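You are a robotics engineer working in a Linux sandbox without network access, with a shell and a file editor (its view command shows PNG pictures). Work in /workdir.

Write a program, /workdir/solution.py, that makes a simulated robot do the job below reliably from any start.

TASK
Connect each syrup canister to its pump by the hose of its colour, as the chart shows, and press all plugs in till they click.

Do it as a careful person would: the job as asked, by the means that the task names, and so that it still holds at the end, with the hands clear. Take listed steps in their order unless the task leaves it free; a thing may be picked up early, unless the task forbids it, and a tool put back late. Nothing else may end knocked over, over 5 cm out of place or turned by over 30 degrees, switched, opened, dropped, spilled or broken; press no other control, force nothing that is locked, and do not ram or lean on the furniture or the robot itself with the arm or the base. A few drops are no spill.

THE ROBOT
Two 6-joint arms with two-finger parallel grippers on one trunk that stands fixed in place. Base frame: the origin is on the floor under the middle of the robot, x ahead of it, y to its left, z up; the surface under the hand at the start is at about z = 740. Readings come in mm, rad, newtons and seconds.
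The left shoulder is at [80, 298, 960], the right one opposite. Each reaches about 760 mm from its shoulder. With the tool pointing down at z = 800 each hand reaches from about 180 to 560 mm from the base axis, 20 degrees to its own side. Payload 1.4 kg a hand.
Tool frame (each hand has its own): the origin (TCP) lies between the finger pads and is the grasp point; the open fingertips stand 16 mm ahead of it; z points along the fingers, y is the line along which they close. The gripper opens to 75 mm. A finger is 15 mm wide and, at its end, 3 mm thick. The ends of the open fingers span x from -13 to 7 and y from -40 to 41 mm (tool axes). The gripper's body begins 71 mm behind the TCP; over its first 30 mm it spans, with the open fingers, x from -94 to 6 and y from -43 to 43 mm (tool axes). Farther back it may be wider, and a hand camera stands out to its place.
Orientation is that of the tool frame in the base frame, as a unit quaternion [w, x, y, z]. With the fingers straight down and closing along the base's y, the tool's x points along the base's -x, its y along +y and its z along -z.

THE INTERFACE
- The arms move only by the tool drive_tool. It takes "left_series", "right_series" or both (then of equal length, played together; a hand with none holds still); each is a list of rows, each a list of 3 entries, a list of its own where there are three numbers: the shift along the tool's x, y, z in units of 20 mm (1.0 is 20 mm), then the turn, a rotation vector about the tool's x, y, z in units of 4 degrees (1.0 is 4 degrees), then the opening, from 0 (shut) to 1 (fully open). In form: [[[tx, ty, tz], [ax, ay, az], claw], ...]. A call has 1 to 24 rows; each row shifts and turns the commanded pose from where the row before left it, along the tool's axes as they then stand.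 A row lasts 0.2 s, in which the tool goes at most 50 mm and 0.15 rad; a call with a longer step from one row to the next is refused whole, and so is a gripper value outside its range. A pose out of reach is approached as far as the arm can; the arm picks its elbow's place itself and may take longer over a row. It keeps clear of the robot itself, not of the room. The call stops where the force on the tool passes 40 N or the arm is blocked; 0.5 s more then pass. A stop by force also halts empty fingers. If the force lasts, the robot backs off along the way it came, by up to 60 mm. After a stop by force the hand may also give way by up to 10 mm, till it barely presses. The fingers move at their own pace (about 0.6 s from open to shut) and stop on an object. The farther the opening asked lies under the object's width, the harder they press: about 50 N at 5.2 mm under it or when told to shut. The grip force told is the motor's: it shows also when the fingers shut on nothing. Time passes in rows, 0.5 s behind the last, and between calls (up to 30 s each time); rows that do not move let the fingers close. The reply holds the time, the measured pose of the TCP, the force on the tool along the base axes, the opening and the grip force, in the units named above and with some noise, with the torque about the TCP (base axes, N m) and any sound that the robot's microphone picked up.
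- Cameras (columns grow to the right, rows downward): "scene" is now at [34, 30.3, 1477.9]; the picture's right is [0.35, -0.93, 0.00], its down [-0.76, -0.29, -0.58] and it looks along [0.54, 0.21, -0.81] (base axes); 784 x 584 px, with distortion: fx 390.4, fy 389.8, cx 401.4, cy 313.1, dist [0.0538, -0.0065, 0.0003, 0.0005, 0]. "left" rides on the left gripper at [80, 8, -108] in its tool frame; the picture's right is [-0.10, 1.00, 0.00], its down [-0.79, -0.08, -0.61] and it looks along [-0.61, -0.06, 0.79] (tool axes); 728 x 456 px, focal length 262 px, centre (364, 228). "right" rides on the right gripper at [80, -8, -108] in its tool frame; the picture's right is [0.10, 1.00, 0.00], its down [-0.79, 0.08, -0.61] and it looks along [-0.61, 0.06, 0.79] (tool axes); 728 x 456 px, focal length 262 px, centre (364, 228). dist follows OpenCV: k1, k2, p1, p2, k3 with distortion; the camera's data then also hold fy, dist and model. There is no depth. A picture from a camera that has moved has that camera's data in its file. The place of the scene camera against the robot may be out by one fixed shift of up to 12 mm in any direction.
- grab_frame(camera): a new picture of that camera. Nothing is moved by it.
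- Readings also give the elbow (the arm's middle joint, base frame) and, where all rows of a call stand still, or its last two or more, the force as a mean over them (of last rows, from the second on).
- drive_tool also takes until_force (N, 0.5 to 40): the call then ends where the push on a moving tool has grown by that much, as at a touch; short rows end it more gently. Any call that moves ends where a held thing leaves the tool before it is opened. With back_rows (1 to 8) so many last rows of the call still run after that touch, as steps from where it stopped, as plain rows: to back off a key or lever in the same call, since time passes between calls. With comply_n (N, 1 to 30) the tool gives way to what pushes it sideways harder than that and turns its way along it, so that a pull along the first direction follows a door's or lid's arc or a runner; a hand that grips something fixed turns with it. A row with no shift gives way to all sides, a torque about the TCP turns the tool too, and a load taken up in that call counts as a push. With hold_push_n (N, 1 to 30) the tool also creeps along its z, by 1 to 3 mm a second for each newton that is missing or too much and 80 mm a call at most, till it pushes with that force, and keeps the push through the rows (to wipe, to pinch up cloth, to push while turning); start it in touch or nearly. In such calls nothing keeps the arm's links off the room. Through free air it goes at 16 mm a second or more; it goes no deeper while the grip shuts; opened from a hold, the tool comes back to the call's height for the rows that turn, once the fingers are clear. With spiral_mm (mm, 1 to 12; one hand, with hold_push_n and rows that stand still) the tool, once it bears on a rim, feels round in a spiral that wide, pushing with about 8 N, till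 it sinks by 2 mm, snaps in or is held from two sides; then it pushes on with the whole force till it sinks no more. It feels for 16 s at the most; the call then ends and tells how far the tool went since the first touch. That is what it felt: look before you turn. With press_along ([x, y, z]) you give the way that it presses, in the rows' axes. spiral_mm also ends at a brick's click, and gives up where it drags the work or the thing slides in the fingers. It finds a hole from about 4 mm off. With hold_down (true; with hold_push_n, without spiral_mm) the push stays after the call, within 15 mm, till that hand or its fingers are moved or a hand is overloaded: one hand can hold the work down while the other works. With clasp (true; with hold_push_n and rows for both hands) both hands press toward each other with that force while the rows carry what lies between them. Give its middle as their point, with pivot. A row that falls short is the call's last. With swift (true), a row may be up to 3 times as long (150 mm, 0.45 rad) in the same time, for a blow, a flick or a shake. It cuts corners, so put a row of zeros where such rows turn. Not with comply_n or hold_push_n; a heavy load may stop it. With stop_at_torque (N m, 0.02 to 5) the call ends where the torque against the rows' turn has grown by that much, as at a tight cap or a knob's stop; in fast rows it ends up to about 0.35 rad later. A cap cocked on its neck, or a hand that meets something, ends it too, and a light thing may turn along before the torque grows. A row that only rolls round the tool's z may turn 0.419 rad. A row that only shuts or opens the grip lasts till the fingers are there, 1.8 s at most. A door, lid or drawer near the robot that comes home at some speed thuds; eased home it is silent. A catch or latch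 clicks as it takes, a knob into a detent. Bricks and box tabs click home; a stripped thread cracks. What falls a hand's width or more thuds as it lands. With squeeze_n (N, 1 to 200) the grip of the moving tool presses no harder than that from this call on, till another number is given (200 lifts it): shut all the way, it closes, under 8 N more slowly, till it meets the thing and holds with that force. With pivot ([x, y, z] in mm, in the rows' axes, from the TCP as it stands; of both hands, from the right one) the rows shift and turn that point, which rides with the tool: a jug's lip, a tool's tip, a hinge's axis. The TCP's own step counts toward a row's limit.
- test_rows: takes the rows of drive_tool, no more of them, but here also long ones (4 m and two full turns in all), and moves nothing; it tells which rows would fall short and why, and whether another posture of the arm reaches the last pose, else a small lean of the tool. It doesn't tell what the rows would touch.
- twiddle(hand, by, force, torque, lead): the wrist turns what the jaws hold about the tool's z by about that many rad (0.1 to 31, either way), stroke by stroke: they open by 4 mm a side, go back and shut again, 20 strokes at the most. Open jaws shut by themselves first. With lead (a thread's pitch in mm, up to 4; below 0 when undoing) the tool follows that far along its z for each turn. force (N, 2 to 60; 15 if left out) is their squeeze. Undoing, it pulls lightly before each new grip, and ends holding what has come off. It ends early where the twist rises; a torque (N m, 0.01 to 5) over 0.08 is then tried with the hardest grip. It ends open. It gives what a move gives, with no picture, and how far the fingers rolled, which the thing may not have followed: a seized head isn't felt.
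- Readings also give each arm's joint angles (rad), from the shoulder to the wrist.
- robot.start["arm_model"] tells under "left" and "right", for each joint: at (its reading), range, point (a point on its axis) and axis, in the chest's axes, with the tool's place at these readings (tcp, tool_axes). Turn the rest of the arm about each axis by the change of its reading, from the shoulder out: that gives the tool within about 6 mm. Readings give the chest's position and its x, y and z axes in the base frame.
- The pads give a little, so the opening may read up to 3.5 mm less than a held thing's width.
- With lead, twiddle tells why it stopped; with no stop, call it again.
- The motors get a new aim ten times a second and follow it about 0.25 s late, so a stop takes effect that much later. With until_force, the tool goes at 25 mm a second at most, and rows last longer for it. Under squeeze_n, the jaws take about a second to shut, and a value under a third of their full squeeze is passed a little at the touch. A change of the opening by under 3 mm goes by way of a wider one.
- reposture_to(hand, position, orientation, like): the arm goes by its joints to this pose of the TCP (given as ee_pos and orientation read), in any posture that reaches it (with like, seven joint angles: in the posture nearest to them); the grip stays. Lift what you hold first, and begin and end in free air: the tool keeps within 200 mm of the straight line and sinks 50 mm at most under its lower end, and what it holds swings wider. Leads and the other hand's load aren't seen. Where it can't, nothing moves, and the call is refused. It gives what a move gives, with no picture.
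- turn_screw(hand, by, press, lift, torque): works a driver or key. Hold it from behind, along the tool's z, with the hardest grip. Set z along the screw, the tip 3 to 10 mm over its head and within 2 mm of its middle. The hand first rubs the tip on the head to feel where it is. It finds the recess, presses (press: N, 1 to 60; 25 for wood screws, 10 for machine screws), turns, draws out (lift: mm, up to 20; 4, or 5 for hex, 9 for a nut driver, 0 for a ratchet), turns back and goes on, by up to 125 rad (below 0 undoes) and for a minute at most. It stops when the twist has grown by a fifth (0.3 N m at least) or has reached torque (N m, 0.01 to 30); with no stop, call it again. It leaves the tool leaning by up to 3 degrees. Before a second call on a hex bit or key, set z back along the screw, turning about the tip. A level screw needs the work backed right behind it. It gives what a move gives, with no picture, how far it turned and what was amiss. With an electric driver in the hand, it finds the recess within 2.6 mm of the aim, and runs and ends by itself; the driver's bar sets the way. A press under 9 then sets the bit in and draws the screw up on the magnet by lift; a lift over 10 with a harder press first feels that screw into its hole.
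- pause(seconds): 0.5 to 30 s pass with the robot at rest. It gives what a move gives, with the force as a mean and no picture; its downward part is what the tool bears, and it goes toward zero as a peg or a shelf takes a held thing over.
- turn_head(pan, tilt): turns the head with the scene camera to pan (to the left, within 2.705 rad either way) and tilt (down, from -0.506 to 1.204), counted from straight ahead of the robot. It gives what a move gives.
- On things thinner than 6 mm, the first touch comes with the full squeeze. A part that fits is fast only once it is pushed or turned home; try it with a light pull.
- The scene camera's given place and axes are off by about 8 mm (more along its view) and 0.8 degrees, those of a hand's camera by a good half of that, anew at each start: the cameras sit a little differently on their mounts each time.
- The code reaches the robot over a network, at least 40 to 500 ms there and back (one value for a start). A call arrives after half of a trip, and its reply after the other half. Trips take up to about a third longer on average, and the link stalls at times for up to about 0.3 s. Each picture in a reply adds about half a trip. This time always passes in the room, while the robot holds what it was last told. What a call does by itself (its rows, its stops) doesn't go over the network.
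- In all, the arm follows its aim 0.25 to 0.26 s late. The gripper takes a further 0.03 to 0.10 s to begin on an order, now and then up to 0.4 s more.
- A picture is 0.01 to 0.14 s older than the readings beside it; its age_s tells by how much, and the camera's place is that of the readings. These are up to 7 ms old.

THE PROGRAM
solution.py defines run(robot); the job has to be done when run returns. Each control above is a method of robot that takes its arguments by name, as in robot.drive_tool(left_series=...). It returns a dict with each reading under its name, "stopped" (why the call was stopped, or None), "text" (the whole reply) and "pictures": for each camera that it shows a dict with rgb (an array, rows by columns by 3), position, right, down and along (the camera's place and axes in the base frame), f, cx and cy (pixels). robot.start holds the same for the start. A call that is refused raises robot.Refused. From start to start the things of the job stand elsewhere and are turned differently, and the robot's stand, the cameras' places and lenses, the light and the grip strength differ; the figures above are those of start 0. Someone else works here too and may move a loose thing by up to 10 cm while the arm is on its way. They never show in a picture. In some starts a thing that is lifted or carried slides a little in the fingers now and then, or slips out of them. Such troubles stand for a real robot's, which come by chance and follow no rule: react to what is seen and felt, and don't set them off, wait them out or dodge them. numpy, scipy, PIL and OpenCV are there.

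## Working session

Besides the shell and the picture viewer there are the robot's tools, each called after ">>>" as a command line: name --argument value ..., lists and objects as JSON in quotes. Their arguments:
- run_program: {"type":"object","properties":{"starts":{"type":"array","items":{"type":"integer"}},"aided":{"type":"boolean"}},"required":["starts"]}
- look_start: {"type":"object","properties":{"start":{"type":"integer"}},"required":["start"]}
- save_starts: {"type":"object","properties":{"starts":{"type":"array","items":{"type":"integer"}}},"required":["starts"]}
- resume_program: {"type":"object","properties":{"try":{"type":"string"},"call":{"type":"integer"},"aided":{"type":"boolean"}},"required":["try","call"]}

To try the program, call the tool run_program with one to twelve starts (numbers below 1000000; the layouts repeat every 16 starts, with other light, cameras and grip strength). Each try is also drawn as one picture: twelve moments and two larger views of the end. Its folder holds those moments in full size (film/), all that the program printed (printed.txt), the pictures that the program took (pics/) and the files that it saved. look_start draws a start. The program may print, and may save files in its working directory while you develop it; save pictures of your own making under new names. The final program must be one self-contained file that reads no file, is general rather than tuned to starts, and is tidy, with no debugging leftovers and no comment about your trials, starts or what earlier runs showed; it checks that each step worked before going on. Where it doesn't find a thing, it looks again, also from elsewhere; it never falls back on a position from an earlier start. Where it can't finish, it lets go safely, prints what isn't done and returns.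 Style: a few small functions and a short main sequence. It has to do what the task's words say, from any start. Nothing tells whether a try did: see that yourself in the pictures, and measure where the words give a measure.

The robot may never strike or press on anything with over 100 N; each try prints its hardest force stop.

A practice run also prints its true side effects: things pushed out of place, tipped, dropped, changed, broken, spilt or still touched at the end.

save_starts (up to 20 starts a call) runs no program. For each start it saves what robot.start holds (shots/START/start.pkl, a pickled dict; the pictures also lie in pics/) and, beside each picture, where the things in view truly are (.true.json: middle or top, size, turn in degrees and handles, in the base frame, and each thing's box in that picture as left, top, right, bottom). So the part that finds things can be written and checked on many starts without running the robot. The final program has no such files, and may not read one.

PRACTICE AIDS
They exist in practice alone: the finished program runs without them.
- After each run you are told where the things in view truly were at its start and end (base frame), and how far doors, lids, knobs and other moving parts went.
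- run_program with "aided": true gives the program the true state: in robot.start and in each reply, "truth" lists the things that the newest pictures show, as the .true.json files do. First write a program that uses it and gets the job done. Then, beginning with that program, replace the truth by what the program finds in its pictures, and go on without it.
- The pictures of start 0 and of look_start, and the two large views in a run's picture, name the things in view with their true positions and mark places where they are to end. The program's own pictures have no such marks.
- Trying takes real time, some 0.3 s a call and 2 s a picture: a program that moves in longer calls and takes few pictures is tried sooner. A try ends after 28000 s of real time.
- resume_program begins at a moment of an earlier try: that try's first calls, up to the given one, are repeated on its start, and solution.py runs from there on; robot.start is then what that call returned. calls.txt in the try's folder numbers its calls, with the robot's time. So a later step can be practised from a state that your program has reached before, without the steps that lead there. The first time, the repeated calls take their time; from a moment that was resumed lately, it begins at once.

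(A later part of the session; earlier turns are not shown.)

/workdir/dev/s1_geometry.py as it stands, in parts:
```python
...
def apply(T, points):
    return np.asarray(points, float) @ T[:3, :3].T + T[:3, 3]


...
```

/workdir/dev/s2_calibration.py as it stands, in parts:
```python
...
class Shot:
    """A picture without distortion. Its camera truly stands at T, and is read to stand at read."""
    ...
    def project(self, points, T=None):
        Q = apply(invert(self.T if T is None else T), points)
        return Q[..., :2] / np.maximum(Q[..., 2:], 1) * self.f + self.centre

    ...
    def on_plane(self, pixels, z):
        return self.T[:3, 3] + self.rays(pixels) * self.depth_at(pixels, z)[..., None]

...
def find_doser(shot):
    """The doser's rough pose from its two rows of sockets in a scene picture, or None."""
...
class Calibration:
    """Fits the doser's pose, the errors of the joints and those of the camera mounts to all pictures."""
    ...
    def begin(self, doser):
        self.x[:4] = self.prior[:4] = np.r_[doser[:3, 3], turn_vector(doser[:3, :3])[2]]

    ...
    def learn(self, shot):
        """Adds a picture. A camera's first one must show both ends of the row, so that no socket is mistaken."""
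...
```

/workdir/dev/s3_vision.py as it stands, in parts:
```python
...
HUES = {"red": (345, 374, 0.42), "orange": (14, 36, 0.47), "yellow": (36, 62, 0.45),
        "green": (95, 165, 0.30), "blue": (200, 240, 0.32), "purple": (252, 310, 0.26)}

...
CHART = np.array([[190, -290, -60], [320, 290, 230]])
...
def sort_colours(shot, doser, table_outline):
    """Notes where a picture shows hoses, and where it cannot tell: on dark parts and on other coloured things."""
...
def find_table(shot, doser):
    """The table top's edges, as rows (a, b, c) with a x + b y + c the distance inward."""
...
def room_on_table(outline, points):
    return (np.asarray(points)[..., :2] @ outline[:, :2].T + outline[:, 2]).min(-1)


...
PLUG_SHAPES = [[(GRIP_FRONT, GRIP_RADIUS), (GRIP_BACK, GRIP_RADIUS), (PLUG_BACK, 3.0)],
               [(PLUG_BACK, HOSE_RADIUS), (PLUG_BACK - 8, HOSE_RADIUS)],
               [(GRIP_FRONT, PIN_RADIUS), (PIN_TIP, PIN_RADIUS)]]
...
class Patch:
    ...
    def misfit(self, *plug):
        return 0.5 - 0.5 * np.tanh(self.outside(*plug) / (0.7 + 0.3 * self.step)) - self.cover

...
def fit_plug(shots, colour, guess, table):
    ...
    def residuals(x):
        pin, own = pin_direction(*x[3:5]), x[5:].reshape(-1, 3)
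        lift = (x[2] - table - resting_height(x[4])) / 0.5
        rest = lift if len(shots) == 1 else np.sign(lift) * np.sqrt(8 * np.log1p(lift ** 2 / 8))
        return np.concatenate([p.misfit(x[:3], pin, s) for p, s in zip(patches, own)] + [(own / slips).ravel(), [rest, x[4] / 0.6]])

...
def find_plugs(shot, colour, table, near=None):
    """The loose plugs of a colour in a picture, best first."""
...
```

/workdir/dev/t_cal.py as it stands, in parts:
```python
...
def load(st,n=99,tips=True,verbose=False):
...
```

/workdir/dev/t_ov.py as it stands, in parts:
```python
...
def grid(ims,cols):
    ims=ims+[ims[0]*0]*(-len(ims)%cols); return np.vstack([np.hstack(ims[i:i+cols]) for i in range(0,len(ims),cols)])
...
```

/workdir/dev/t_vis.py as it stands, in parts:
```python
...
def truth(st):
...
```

View /tmp/m.png

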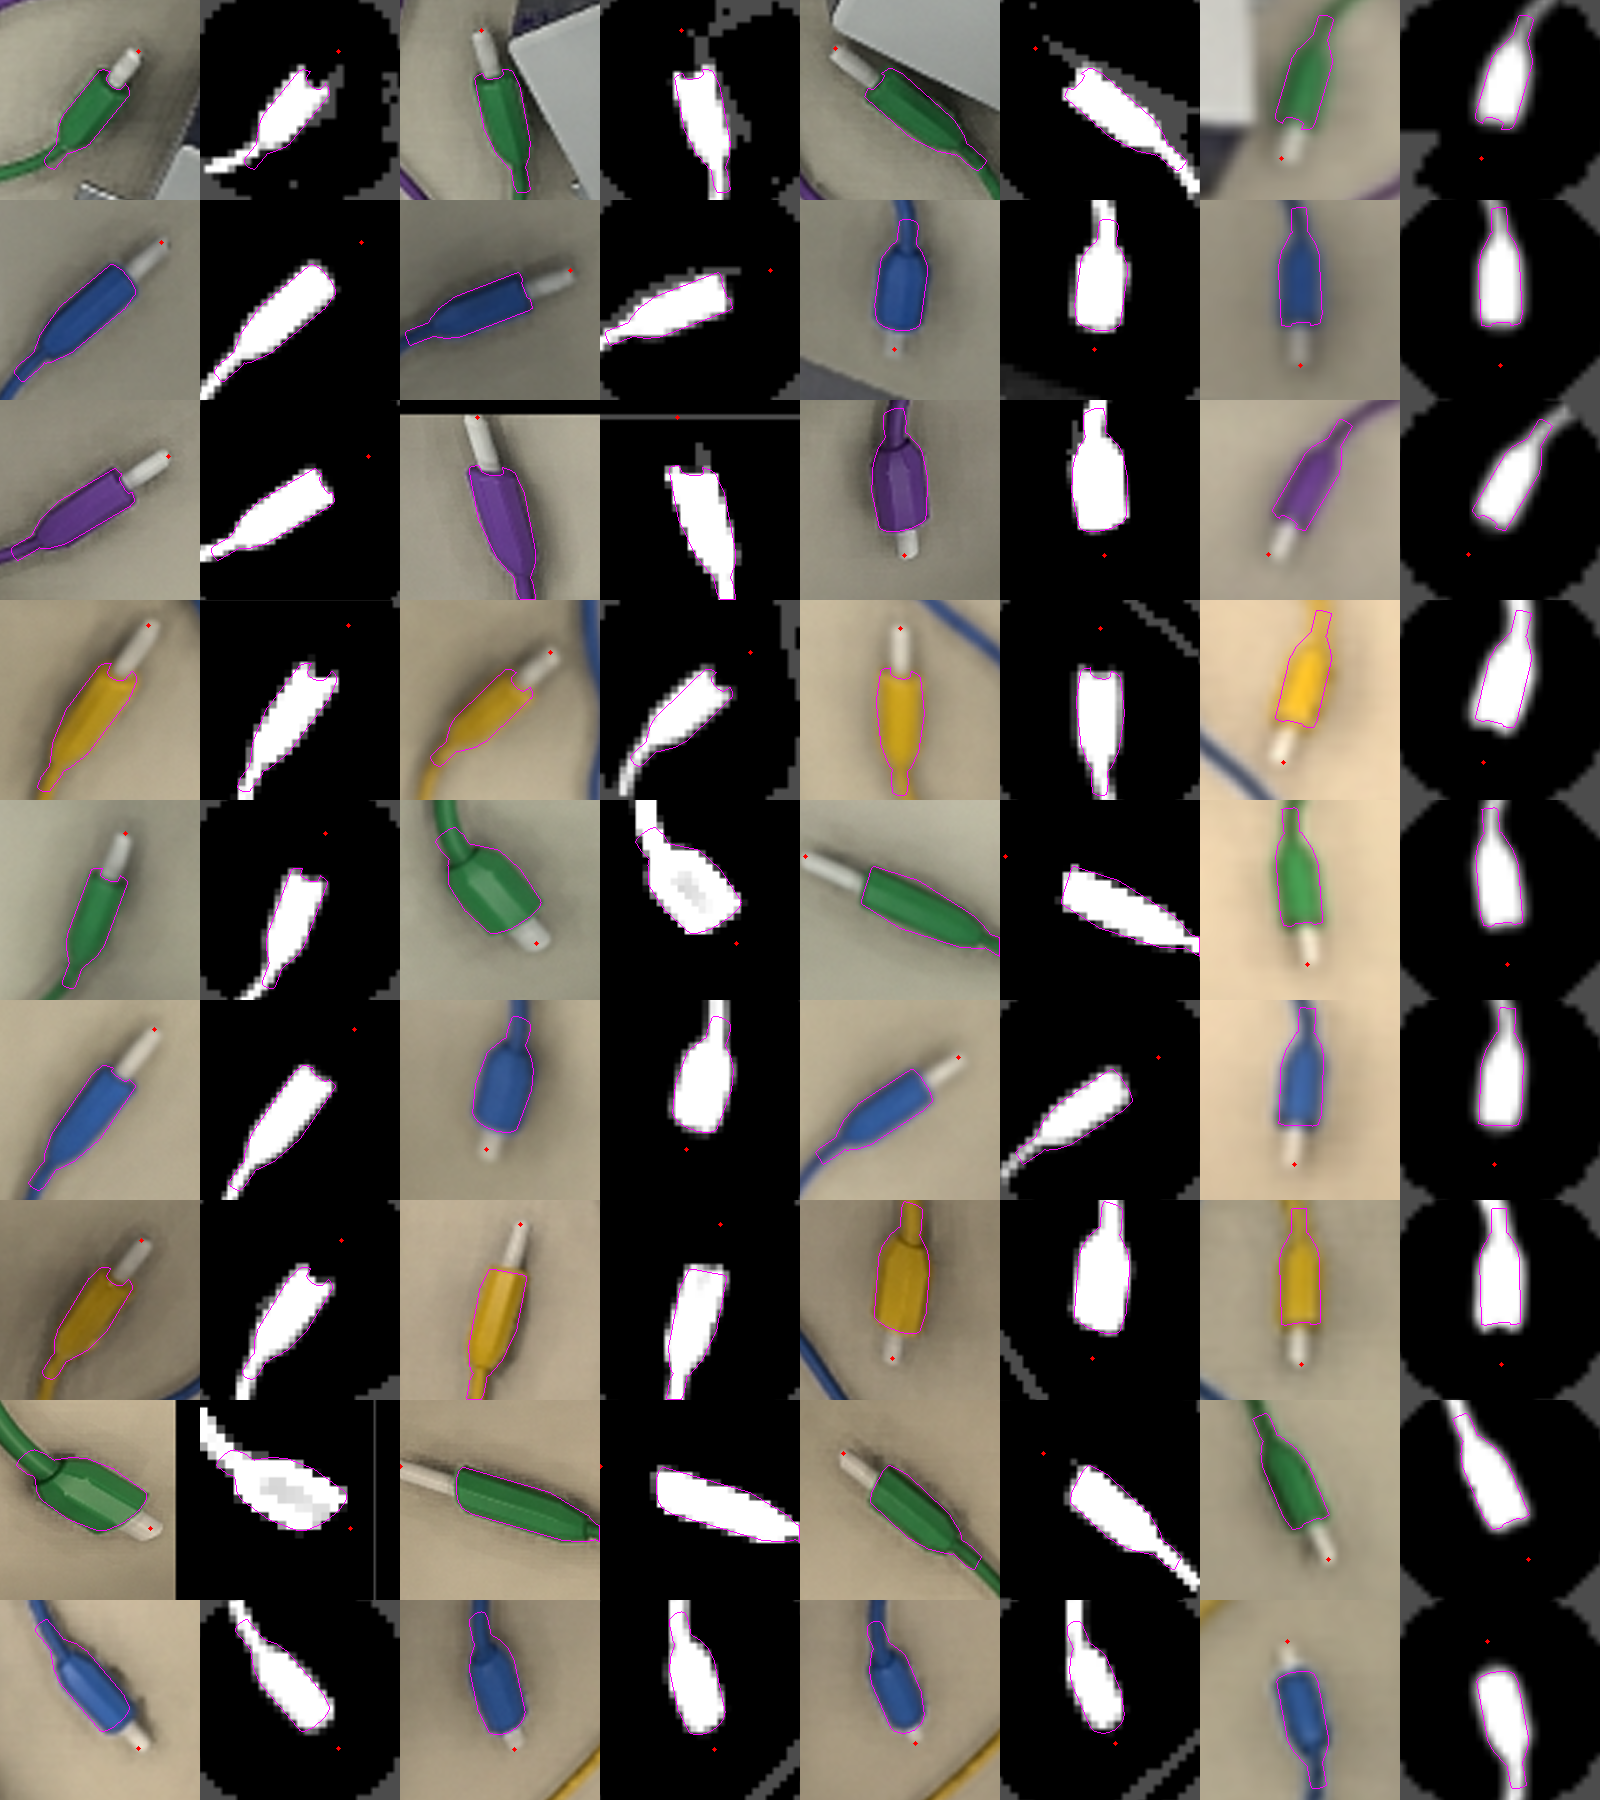

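```bash
cd /workdir/dev; python3 - <<'E'
t=open('s3_vision.py').read()
t=t.replace('"green": (95, 165, 0.30), "blue": (200, 240, 0.32), "purple": (252, 310, 0.26)','"green": (85, 165, 0.24), "blue": (198, 242, 0.24), "purple": (250, 325, 0.22)')
t=t.replace("(PLUG_BACK - 8, HOSE_RADIUS)","(PLUG_BACK - 6, HOSE_RADIUS)")
t=t.replace("[rest, x[4] / 0.6]])","[rest, lean]])").replace("        return np.concatenate([p.misfit(x[:3]","        lean = np.sign(x[4]) * np.sqrt(2 * np.log1p((x[4] / 0.08) ** 2)) + min(x[4], 0) / 0.1\n        return np.concatenate([p.misfit(x[:3]")
open('s3_vision.py','w').write(t)
E
cat > t_scene.py <<'E'
from t_ov import *
ims=[];big=[]
for st in range(16):
    start=pickle.load(open(f'../shots/{st}/start.pkl','rb')); c=Calibration(start); sc=Shot('scene',start['pictures']['scene'])
    c.begin(find_doser(sc)); ok=c.learn(sc); outline=find_table(sc,c.doser); sort_colours(sc,c.doser,outline); TR=truth(st)
    im=np.ascontiguousarray(sc.rgb[...,::-1]).copy(); line=''
    for col in HUES:
        im[sc.colours[col]>.2]=255
        for p in find_plugs(sc,col,c.table):
            a,b=sc.project([p.centre,p.centre+35*p.pin]).astype(int); cv2.arrowedLine(im,tuple(a),tuple(b),(255,0,255),1,tipLength=.3)
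            tr=min([t for t in TR if t[0]==col],key=lambda t:np.linalg.norm(t[1]-p.centre),default=None)
            if tr is None or np.linalg.norm(tr[1]-p.centre)>50: line+=f' {col[:3]}?{p.quality:.2f}'; continue
            line+=' %s %d/%d/%.2f'%(col[:3],np.degrees(np.arctan2(np.cross(p.pin,tr[2])[2],p.pin@tr[2])+c.x[3]),np.degrees(-np.arcsin(p.pin[2])),p.quality)
    v,u=np.mgrid[:584,:784]; r=room_on_table(outline,sc.on_plane(np.stack([u,v],-1),c.table)); im[abs(r)<2]=(0,0,255)
    for box in [CHART]:
        for p in itertools.product(*box.T): cv2.circle(im,tuple(sc.project(apply(c.doser,p)).astype(int)),3,(255,0,0),-1)
    print(st,ok,len(sc.marks),line); ims.append(im[70:500,60:760])
cv2.imwrite('/tmp/m.png',cv2.resize(grid(ims,4),None,fx=.72,fy=.72,interpolation=cv2.INTER_AREA))
E
python3 t_scene.py
```

```text
0 True 16  red 1/0/0.88 red 2/0/0.87 ora 1/1/0.85 yel 0/0/0.85 gre -1/0/0.85 gre 1/0/0.85 blu 0/0/0.83 pur?0.85 pur 0/1/0.84
1 True 17  red 1/0/0.87 ora -2/0/0.87 ora 1/0/0.84 yel -1/1/0.84 yel?0.68 gre -1/0/0.87 gre 2/0/0.86 blu 1/0/0.86 pur -1/0/0.86 pur 0/0/0.83
2 True 15  red 0/0/0.86 red 10/0/0.85 ora 0/0/0.86 yel 0/0/0.88 gre 2/1/0.82 blu 0/1/0.86 pur -3/0/0.82
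3 True 18  red 0/0/0.89 red 1/0/0.87 ora 0/1/0.86 ora -1/0/0.85 yel 2/0/0.87 yel 2/0/0.87 gre 3/0/0.86 gre -1/0/0.83 blu 0/0/0.84 blu?0.71 blu?0.70 pur?0.83 pur?0.83
4 True 17  red -1/0/0.74 ora 0/1/0.87 ora -1/0/0.85 yel -3/0/0.74 yel?0.59 yel?0.52 gre -2/0/0.88 gre 2/0/0.86 blu 0/0/0.87 blu 1/0/0.87 pur?0.85 pur?0.84
5 True 16  red 1/0/0.88 ora 0/0/0.87 yel 8/0/0.65 yel -7/0/0.64 gre 0/1/0.75 blu 0/0/0.87 pur?0.84
6 True 18  red 0/0/0.88 red 1/0/0.87 ora -6/0/0.87 ora -1/0/0.86 yel 0/1/0.83 yel?0.59 gre 0/0/0.88 blu 1/0/0.84 blu -2/0/0.83 pur 2/1/0.85
7 True 17  red 1/0/0.82 ora 0/0/0.86 yel 1/0/0.87 gre 3/1/0.80 blu 0/0/0.88 pur 2/0/0.84
8 True 17  red 0/0/0.87 red 0/0/0.83 ora 0/0/0.86 yel 0/0/0.87 gre 5/0/0.82 blu 0/0/0.86 blu 0/0/0.85 pur?0.84 pur?0.77
9 True 18  red 0/0/0.87 red -1/0/0.72 ora -1/0/0.87 ora 0/0/0.85 yel 0/0/0.87 yel -9/0/0.59 gre -2/0/0.85 gre 2/0/0.85 blu 0/0/0.84 pur?0.86 pur?0.84
10 True 15  red 1/0/0.86 red 1/0/0.85 ora -2/0/0.86 ora 0/0/0.86 yel -1/0/0.83 gre -2/0/0.86 gre 1/0/0.86 blu 1/0/0.85 pur 0/0/0.84 pur -2/0/0.84
11 True 18  red 2/0/0.88 red 1/0/0.85 ora -2/0/0.86 ora 0/1/0.85 yel 0/0/0.87 yel 1/0/0.87 gre -1/0/0.92 gre 4/0/0.82 blu -1/1/0.84 pur?0.84 pur?0.84
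12 True 18  red 2/0/0.85 ora 1/0/0.91 yel 1/0/0.87 yel 0/0/0.86 gre 3/0/0.86 gre -1/0/0.86 blu 0/0/0.86 blu 1/0/0.86 pur?0.87 pur?0.83
13 False 0  red 0/0/0.89 red 0/0/0.87 ora 0/0/0.86 yel 0/1/0.82 yel?0.48 gre 0/0/0.84 blu -2/0/0.83 pur 0/0/0.84
14 True 16  red -1/0/0.82 ora 0/0/0.87 ora -1/0/0.85 yel 0/0/0.88 yel?0.68 yel?0.45 gre 0/0/0.89 gre 0/0/0.84 blu 0/0/0.86 blu 14/0/0.64 pur 2/0/0.85
15 True 18  red 2/1/0.87 red?0.72 ora -2/0/0.86 ora 1/1/0.85 yel 2/0/0.85 yel?0.63 gre 2/0/0.82 blu 0/1/0.84 blu -4/0/0.82 blu?0.77 blu?0.73 pur?0.86 pur 1/1/0.85
```

View /tmp/m.png

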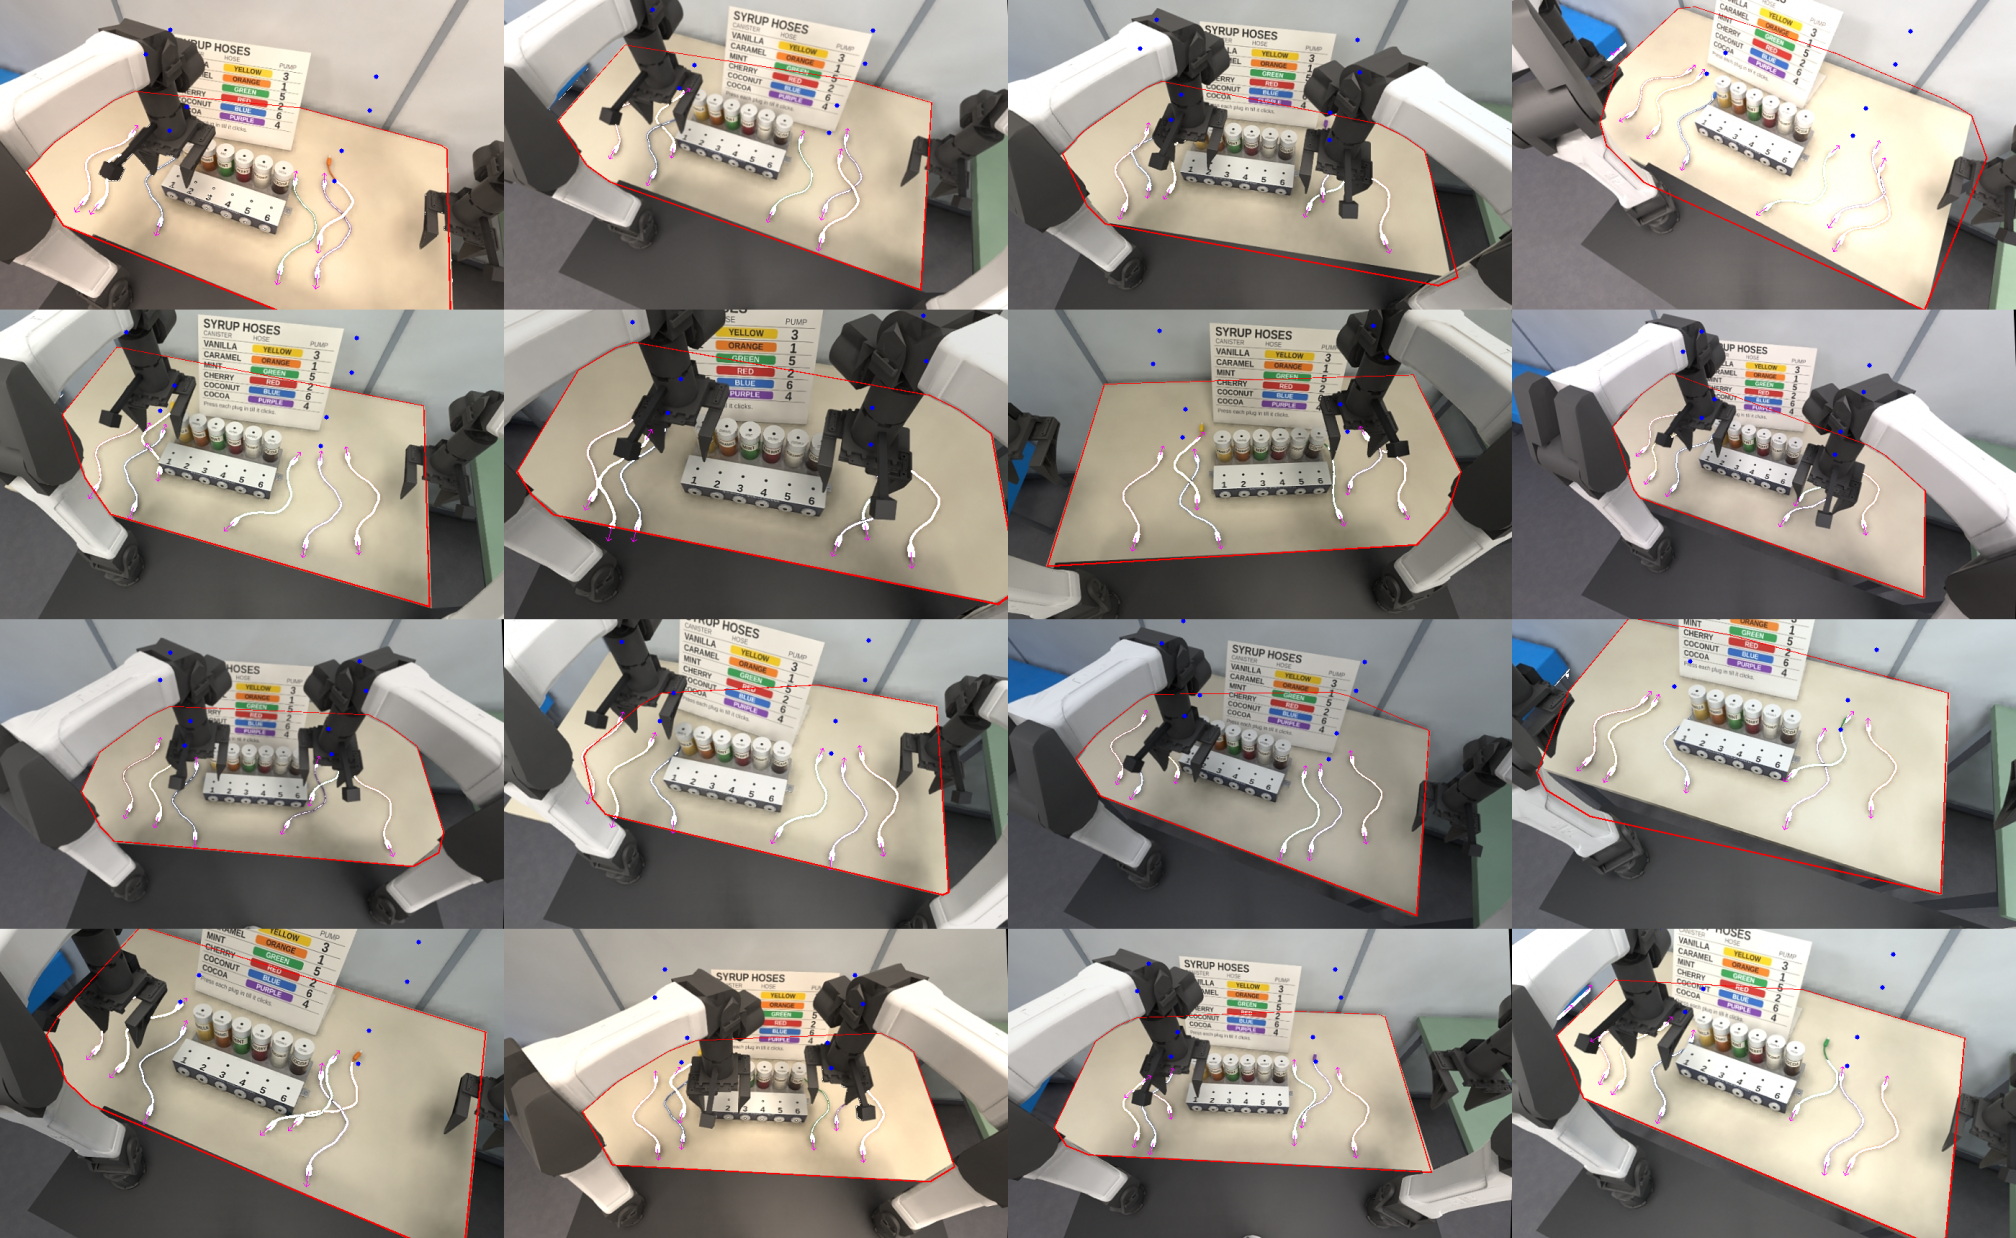

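```bash
cd /workdir; ls; ls dev runs; cat dev/mk.sh; cat dev/s1_geometry.py
```

```text
dev
pics
runs
shots
solution.py
start0
dev:
ba.py
ba2.py
cal.pkl
cal1.py
cal2.py
cal3.py
colstat.py
ex1.py
ex2.py
ex3.py
ex4.py
ex5.py
ex6.py
ex_common.py
kin.py
kin2.py
mk.sh
mont.py
s1_geometry.py
s2_calibration.py
s3_vision.py
t_cal.py
t_cal2.py
t_cal3.py
t_cal4.py
t_ov.py
t_scene.py
t_shape.py
t_vis.py

runs:
002_start12
003_start13
003_start6
003_start8
004_start8
005_start8
006_start8
007_start8
008_start8
009_start8
#!/bin/bash
# concatenates files, drops local imports and __main__ parts
python3 - "$@" <<'PY'
import sys,re
out=''
for f in sys.argv[1:]:
    t=open('/workdir/dev/'+f).read().split("if __name__=='__main__':")[0]
    out+=re.sub(r'^from \w+ import \*\n','',t,flags=re.M)+'\n'
open('/workdir/solution.py','w').write(out)
PY
"""Connects six syrup canisters to their pumps with the coloured hoses that the chart names.

Lengths are in mm and angles in rad. Poses are 4 x 4 matrices in the base frame.
"""
import itertools
from collections import namedtuple

import cv2
import numpy as np
from scipy.optimize import least_squares, linear_sum_assignment
from scipy.spatial.transform import Rotation

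SIDES = ("left", "right")
UP = np.array([0.0, 0.0, 1.0])

# The doser, in its own frame: the origin lies on its top amid the pump sockets, x away from the robot.
ROW = 56.0 * (2.5 - np.arange(6))
MARKS = np.array([[x, y, z] for x, z in ((0, 0), (90.8, 63.7), (-50, -33.7)) for y in ROW])
MARK_NORMALS = np.array([UP] * 12 + [[-1, 0, 0]] * 6)
DOSER_HEIGHT = 60.0
NOMINAL_TABLE = 740.0

# A plug, along its axis from its middle.
PLUG_BACK, GRIP_BACK, GRIP_FRONT, PIN_TIP = -21.5, -14.5, 7.5, 20.5
GRIP_RADIUS, PIN_RADIUS, HOSE_RADIUS = 6.2, 2.8, 2.5


class Trouble(Exception):
    """A step did not work."""


# ---------------------------------------------------------------- geometry

def unit(v):
    return np.asarray(v, float) / np.linalg.norm(v)


def turn(vector):
    return cv2.Rodrigues(np.asarray(vector, float))[0]


def turn_vector(R):
    return Rotation.from_matrix(R).as_rotvec()


def heading(angle):
    return np.array([np.cos(angle), np.sin(angle), 0.0])


def pose(R, p):
    T = np.eye(4)
    T[:3, :3], T[:3, 3] = R, p
    return T


def pose_from_axes(axes, p):
    return pose(Rotation.from_matrix(np.column_stack(axes)).as_matrix(), p)


def frame(z, x, p):
    """The pose at p with its z axis along z and its x axis as near to x as can be."""
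    z = unit(z)
    x = unit(x - z * np.dot(x, z))
    return pose(np.column_stack([x, np.cross(z, x), z]), p)


def shifted(T, by):
    return pose(T[:3, :3], T[:3, 3] + by)


def invert(T):
    return pose(T[:3, :3].T, -T[:3, :3].T @ T[:3, 3])


def apply(T, points):
    return np.asarray(points, float) @ T[:3, :3].T + T[:3, 3]


def gap(A, B):
    """The distance and the angle between two poses."""
    cosine = (np.trace(A[:3, :3].T @ B[:3, :3]) - 1) / 2
    return np.linalg.norm(A[:3, 3] - B[:3, 3]), np.arccos(np.clip(cosine, -1, 1))


class Linkage:
    """The kinematics of one arm."""

    def __init__(self, start, side):
        model, joints = start["arm_model"][side], [0, 1, 3, 4, 5, 6]
        chest = np.array(start["chest position"])
        self.q0 = np.array(model["at"])[joints]
        self.low, self.high = np.array(model["range"])[joints].T
        self.points = np.array(model["point"])[joints] + chest
        self.axes = np.array([unit(a) for a in np.array(model["axis"])[joints]])
        self.tool0 = pose_from_axes(model["tool_axes"], model["tcp"] + chest)
        T, P, A = self.chain(np.array([0, 0, 1, 1, 1, 0]) * np.pi / 2)
        self.sign = A[0, 2].round()
        self.base = np.array([P[0, 0], P[0, 1], P[1, 2]])
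        self.shoulder, self.upper = P[1, 0] - P[0, 0], P[2, 2] - P[1, 2]
        self.fore, self.link = (P[3] - P[2])[[0, 2]], P[3, 2] - P[4, 2]
        self.wrist = apply(invert(T), [P[5, 0], P[5, 1], P[4, 2]])

    def chain(self, q):
        """The tool's pose, a point on each joint's axis, and these axes."""
        R, p, points, axes = np.eye(3), np.zeros(3), [], []
        for point, axis, angle in zip(self.points, self.axes, q - self.q0):
            points.append(R @ point + p)
            axes.append(R @ axis)
            R = R @ turn(axis * angle)
            p = points[-1] - R @ point
        return pose(R, p) @ self.tool0, np.array(points), np.array(axes)

    def tool(self, q):
        return self.chain(q)[0]

    def jacobian(self, q, point):
        """How a point in the tool's frame moves with each joint."""
        T, P, A = self.chain(q)
        return np.cross(A, apply(T, point) - P).T

    def solve(self, T):
        """The joint angles of a tool pose, elbow up, or None if it is too far."""
        W = apply(T, self.wrist) - self.base
        azimuth = np.arctan2(W[1], W[0])
        R = turn(-azimuth * UP) @ T[:3, :3]
        lean, pitch = np.arcsin(np.clip(R[1, 2], -1, 1)), np.arctan2(-R[0, 2], -R[2, 2])
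        x = (turn([0, pitch, 0]) @ turn([lean, 0, 0])).T @ R[:, 0]
        out = np.hypot(W[0], W[1]) - self.shoulder + self.link * np.sin(pitch)
        rise, fore = W[2] + self.link * np.cos(pitch), np.hypot(*self.fore)
        cosine = (out ** 2 + rise ** 2 - self.upper ** 2 - fore ** 2) / (2 * self.upper * fore)
        if abs(cosine) > 1:
            return None
        bend = np.arccos(cosine)
        q2 = np.arctan2(out, rise) - np.arctan2(fore * np.sin(bend), self.upper + fore * np.cos(bend))
        q3 = bend + np.arctan2(self.fore[1], self.fore[0])
        return np.array([self.sign * azimuth, q2, q3, pitch + np.pi - q2 - q3,
                         np.pi / 2 - self.sign * lean, -self.sign * np.arctan2(-x[1], -x[0])])

    def margin(self, q):
        """How far the joints stay from their limits and from a straight elbow."""
        return -1.0 if q is None else min((q - self.low).min(), (self.high - q).min(), q[2] - 0.5)

    def weight(self, q):
        """A rough figure for the torque of the arm's weight on each joint, in N m."""
        T, P, A = self.chain(q)
        wrist = apply(T, self.wrist)
        centres = np.array([(P[1] + P[2]) / 2, (P[2] + P[3]) / 2, (P[3] + wrist) / 2, wrist, apply(T, [-38, 0, -90])])
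        carried = np.triu(np.ones((6, 6)))[:, 1:] * [1.2, 0.9, 0.45, 0.4, 0.8]
        moment = carried @ centres - carried.sum(1)[:, None] * P
        return (np.cross(moment, -0.00981 * UP) * A).sum(1)
```

```bash
cd /workdir; cat dev/s2_calibration.py
```

```text
from s1_geometry import *

# ---------------------------------------------------------------- cameras and their calibration

class Shot:
    """A picture without distortion. Its camera truly stands at T, and is read to stand at read."""

    def __init__(self, camera, picture, play=0.0):
        self.camera, self.play = camera, play
        self.rgb, self.f = np.ascontiguousarray(picture["rgb"]), picture["f"]
        self.centre = np.array([picture["cx"], picture["cy"]])
        if "dist" in picture:
            K = np.array([[self.f, 0, self.centre[0]], [0, self.f, self.centre[1]], [0, 0, 1]])
            lens = K * [1, picture["fy"] / self.f, 1]
            self.rgb = cv2.undistort(self.rgb, lens, np.array(picture["dist"], float), None, K)
        self.read = pose_from_axes([picture[k] for k in ("right", "down", "along")], picture["position"])
        self.T = self.read
        self.marks, self.pixels = [], np.zeros((0, 2))
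        self.colours = None

    def project(self, points, T=None):
        Q = apply(invert(self.T if T is None else T), points)
        return Q[..., :2] / np.maximum(Q[..., 2:], 1) * self.f + self.centre

    def rays(self, pixels):
        """The lines of sight, scaled to a depth of 1 mm."""
        flat = (np.asarray(pixels) - self.centre) / self.f
        return flat @ self.T[:3, :2].T + self.T[:3, 2]

    def depth_at(self, pixels, z):
        """The depth at which the lines of sight come down to the height z."""
        return (self.T[2, 3] - z) / np.maximum(-self.rays(pixels)[..., 2], 1e-6)

    def on_plane(self, pixels, z):
        return self.T[:3, 3] + self.rays(pixels) * self.depth_at(pixels, z)[..., None]

    def inside(self, pixels, border=4):
        return np.all((pixels > border) & (pixels < np.array(self.rgb.shape[1::-1]) - border), axis=-1)

    def sensitivity(self, points, T):
        """How the pixels of points change as the camera at T shifts and turns about the base axes."""
        arms = points - T[:3, 3]
        Q = arms @ T[:3, :3]
        rows = (T[:3, :2].T - (Q[:, :2] / Q[:, 2:])[:, :, None] * T[:3, 2]) * (self.f / Q[:, 2])[:, None, None]
        return np.concatenate([-rows, np.cross(rows, arms[:, None])], axis=2)


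def nudged(T, twist):
    return pose(turn(twist[3:]) @ T[:3, :3], T[:3, 3] + twist[:3])


def dark_spots(rgb):
    """The middles of small dark patches on a light ground."""
    grey = cv2.GaussianBlur(rgb.astype(np.float32).mean(2), (0, 0), 0.6)
    ground = cv2.morphologyEx(grey, cv2.MORPH_CLOSE, cv2.getStructuringElement(cv2.MORPH_ELLIPSE, (27, 27)))
    dark = 1 - grey / np.maximum(ground, 1)
    count, labels, stats, _ = cv2.connectedComponentsWithStats(((dark > 0.35) & (ground > 70)).astype(np.uint8))
    spots = [[-1e4, -1e4]]
    for i, (x, y, w, h, area) in enumerate(stats):
        if 3 <= area <= 600 and area >= 0.5 * w * h and max(w, h) <= 34 and min(x, y) >= 3:
            window = np.s_[y - 2:y + h + 2, x - 2:x + w + 2]
            patch = cv2.dilate((labels[window] == i).astype(np.uint8), np.ones((3, 3)))
            m = cv2.moments(np.clip(dark[window] - 0.15, 0, 1) * patch)
            spots.append([x - 2 + m["m10"] / m["m00"], y - 2 + m["m01"] / m["m00"]])
    return np.array(spots)


def distances(a, b):
    return np.linalg.norm(a[:, None] - b[None], axis=-1)


def find_doser(shot):
    """The doser's rough pose from its two rows of sockets in a scene picture, or None."""
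    spots = dark_spots(shot.rgb)
    places = shot.on_plane(spots, NOMINAL_TABLE + DOSER_HEIGHT)
    best, found = 6.5, None
    for a, b in zip(*np.nonzero(abs(distances(places, places) - 56) < 4)):
        along = places[a] - places[b]
        R = turn(np.arctan2(-along[0], along[1]) * UP)
        for mark in MARKS[:5] if along[1] > 40 else []:
            T = pose(R, places[a] - R @ mark)
            score = np.exp(-(distances(shot.project(apply(T, MARKS[:12])), spots).min(1) / 3) ** 2).sum()
            if score > best:
                best, found = score, T
    return found


def fingertip_pixels(shots, expected):
    """Where the tips of the open fingers show; they are dark in all pictures of their hand."""
    brightest = np.sort([s.rgb.mean(2) for s in shots], axis=0)[-2].astype(np.float32)
    tips = []
    for u, v in expected.astype(int):
        window = cv2.resize(brightest[v - 30:v + 30, u - 30:u + 30], None, fx=4, fy=4)
        dark = window < (np.percentile(window, 5) + np.percentile(window, 80)) / 2
        _, labels, stats, _ = cv2.connectedComponentsWithStats(dark.astype(np.uint8))
        rows, columns = np.nonzero(labels == 1 + stats[1:, 4].argmax())
        top = rows < rows.min() + 10
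        tips.append(np.array([columns[top].mean() - 1.5, rows[top].mean() - 1.5]) / 4 + [u - 30, v - 30])
    return np.array(tips)


class Calibration:
    """Fits the doser's pose, the errors of the joints and those of the camera mounts to all pictures."""

    MOUNT = {"scene": slice(4, 10), "left": slice(10, 16), "right": slice(28, 34)}
    OFFSET = {"left": slice(16, 22), "right": slice(34, 40)}
    SAG = {"left": slice(22, 28), "right": slice(40, 46)}
    SHAKE = np.diag([0.3] * 3 + [0.001] * 3) ** 2
    PIXEL = 0.2
    FINGERTIPS = np.array([[5.0, -39.0, 15.0], [5.0, 39.0, 15.0]])

    def __init__(self, start):
        self.linkage = {s: Linkage(start, s) for s in SIDES}
        self.mount = {s: invert(self.linkage[s].tool0) @ Shot(s, start["pictures"][s]).read for s in SIDES}
        arm = np.r_[np.zeros(12), np.radians([0, 0.04, 0.14, 0.25, 0.5, 0])]
        arm_spread = np.r_[3, 3, 7, [0.008] * 3, [0.03] * 6, np.radians([0.01, 0.04, 0.08, 0.2, 0.4, 0.3])]
        self.prior = np.r_[np.zeros(10), arm, arm]
        self.spread = np.r_[25, 25, 5, 0.05, 10, 10, 15, [0.014] * 3, arm_spread, arm_spread]
        self.x, self.covariance = self.prior.copy(), np.diag(self.spread ** 2)
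        self.shots, self.fingertips = [], {}

    def begin(self, doser):
        self.x[:4] = self.prior[:4] = np.r_[doser[:3, 3], turn_vector(doser[:3, :3])[2]]

    @property
    def doser(self):
        return pose(turn(self.x[3] * UP), self.x[:3])

    @property
    def table(self):
        return self.x[2] - DOSER_HEIGHT

    def joint_error(self, side, q, play):
        """What the joints truly have more than they read."""
        weight = self.linkage[side].weight(q)
        slack = np.radians([0, 0, 0, 0.09, 0.13, 0]) * np.tanh(weight / 0.1) + np.r_[play, np.zeros(5)]
        return self.x[self.OFFSET[side]] + self.x[self.SAG[side]] * weight + slack

    def mounted(self, camera, T):
        error = self.x[self.MOUNT[camera]]
        return T @ pose(turn(error[3:]), error[:3])

    def camera(self, name, read, play=0.0):
        """A camera's true pose, and how it moves against the doser with each fitted figure."""
        G = np.zeros((6, len(self.x)))
        if name == "scene":
            T = self.mounted(name, read)
        else:
            linkage = self.linkage[name]
            q = linkage.solve(read @ invert(self.mount[name]))
            tool, P, A = linkage.chain(q + self.joint_error(name, q, play))
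            T = self.mounted(name, tool @ self.mount[name])
            G[:, self.OFFSET[name]] = np.vstack([np.cross(A, T[:3, 3] - P).T, A.T])
            G[:, self.SAG[name]] = G[:, self.OFFSET[name]] * linkage.weight(q)
        G[:, self.MOUNT[name]] = np.kron(np.eye(2), T[:3, :3])
        G[:3, :3], G[:, 3] = -np.eye(3), -np.r_[np.cross(UP, T[:3, 3] - self.x[:3]), UP]
        return T, G

    def facing(self, T):
        """The marks that a camera at T faces."""
        sight = T[:3, 3] - apply(self.doser, MARKS)
        length = np.linalg.norm(sight, axis=1)
        steep = (sight * (MARK_NORMALS @ self.doser[:3, :3].T)).sum(1) > 0.17 * length
        return np.nonzero(steep & (sight @ T[:3, 2] < -0.45 * length))[0]

    def match(self, shot):
        """Tells which dark spot is which mark: each likely pair is grown by the next likeliest, and the best set wins."""
        T, G = self.camera(shot.camera, shot.read, shot.play)
        marks, spots = self.facing(T), dark_spots(shot.rgb)
        points, prior = apply(self.doser, MARKS[marks]), G @ self.covariance @ G.T + 4 * self.SHAKE

        def surprise(twist, C):
            J = shot.sensitivity(points, nudged(T, twist))
            miss = spots[None] - shot.project(points, nudged(T, twist))[:, None]
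            S = J @ C @ J.transpose(0, 2, 1) + 0.25 * np.eye(2)
            return np.einsum("msi,mij,msj->ms", miss, np.linalg.inv(S), miss), np.log(np.linalg.det(S))[:, None], J, miss

        def grow(pair):
            mine, theirs, twist, score = [], [], np.zeros(6), 0.0
            far, loose, J, miss = first
            while not mine or (far[pair] + loose[pair[0], 0] < 12 and pair[0] not in mine and pair[1] not in theirs):
                score += 12 - far[pair] - loose[pair[0], 0]
                mine, theirs = mine + [pair[0]], theirs + [pair[1]]
                H = J[mine].reshape(-1, 6)
                C = np.linalg.inv(np.linalg.inv(prior) + H.T @ H / 0.25)
                twist = C @ H.T @ (miss[mine, theirs].ravel() + H @ twist) / 0.25
                far, loose, J, miss = surprise(twist, C)
                far[mine], far[:, theirs] = np.inf, np.inf
                pair = np.unravel_index((far + loose).argmin(), far.shape)
            return score, mine, theirs

        if len(marks):
            first = surprise(np.zeros(6), prior)
            seeds = sorted(map(tuple, np.argwhere(first[0] < 16)), key=lambda pair: first[0][pair])[:80]
            _, mine, theirs = max(map(grow, seeds), default=(0, [], []))
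            shot.marks, shot.pixels = marks[mine], spots[theirs]

    def misfit(self, shot, T):
        """The covariance, the sensitivity and the residuals of a picture's marks; stray marks weigh less."""
        points = apply(self.doser, MARKS[shot.marks])
        J, e = shot.sensitivity(points, T).reshape(-1, 6), (shot.pixels - shot.project(points, T)).ravel()
        stray = e - J @ np.linalg.solve(J.T @ J + np.diag([1e-3] * 3 + [20] * 3), J.T @ e)
        return J @ self.SHAKE @ J.T + np.diag(self.PIXEL ** 2 + stray ** 2), J, e

    def refit(self, rounds=3):
        for _ in range(rounds):
            H = np.diag(self.spread ** -2)
            g = H @ (self.prior - self.x)
            for shot in self.shots:
                T, G = self.camera(shot.camera, shot.read, shot.play)
                S, J, e = self.misfit(shot, T)
                W = np.linalg.solve(S, J @ G).T
                H, g = H + W @ J @ G, g + W @ e
            for side, (shot, pixels) in self.fingertips.items():
                T, part = self.mounted(side, self.mount[side]), self.MOUNT[side]
                J = shot.sensitivity(self.FINGERTIPS, T).reshape(-1, 6) @ np.kron(np.eye(2), T[:3, :3]) / 0.5
                H[part, part] += J.T @ J
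                g[part] += J.T @ (pixels - shot.project(self.FINGERTIPS, T)).ravel() / 0.5
            self.covariance = np.linalg.inv(H)
            self.x += self.covariance @ g

    def place(self, shot):
        """Sets a picture's true pose and gives the shift that its own marks add to the model."""
        T, _ = self.camera(shot.camera, shot.read, shot.play)
        shot.T = T
        if len(shot.marks):
            S, J, e = self.misfit(shot, T)
            shot.T = nudged(T, self.SHAKE @ J.T @ np.linalg.solve(S, e))
        shot.correction = shot.T @ invert(T)

    def learn(self, shot):
        """Adds a picture. A camera's first one must show both ends of the row, so that no socket is mistaken."""
        self.match(shot)
        known = any(s.camera == shot.camera for s in self.shots)
        good = len(shot.marks) >= 3 if known else len(shot.marks) >= 8 and {0, 5} <= {m % 6 for m in shot.marks}
        if good:
            self.shots.append(shot)
            self.refit(2)
        else:
            shot.marks = []
        self.place(shot)
        return good

    def learn_fingertips(self, side, shots):
        expected = shots[0].project(self.FINGERTIPS, self.mount[side])
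        self.fingertips[side] = shots[0], fingertip_pixels(shots, expected)
        self.refit()
```

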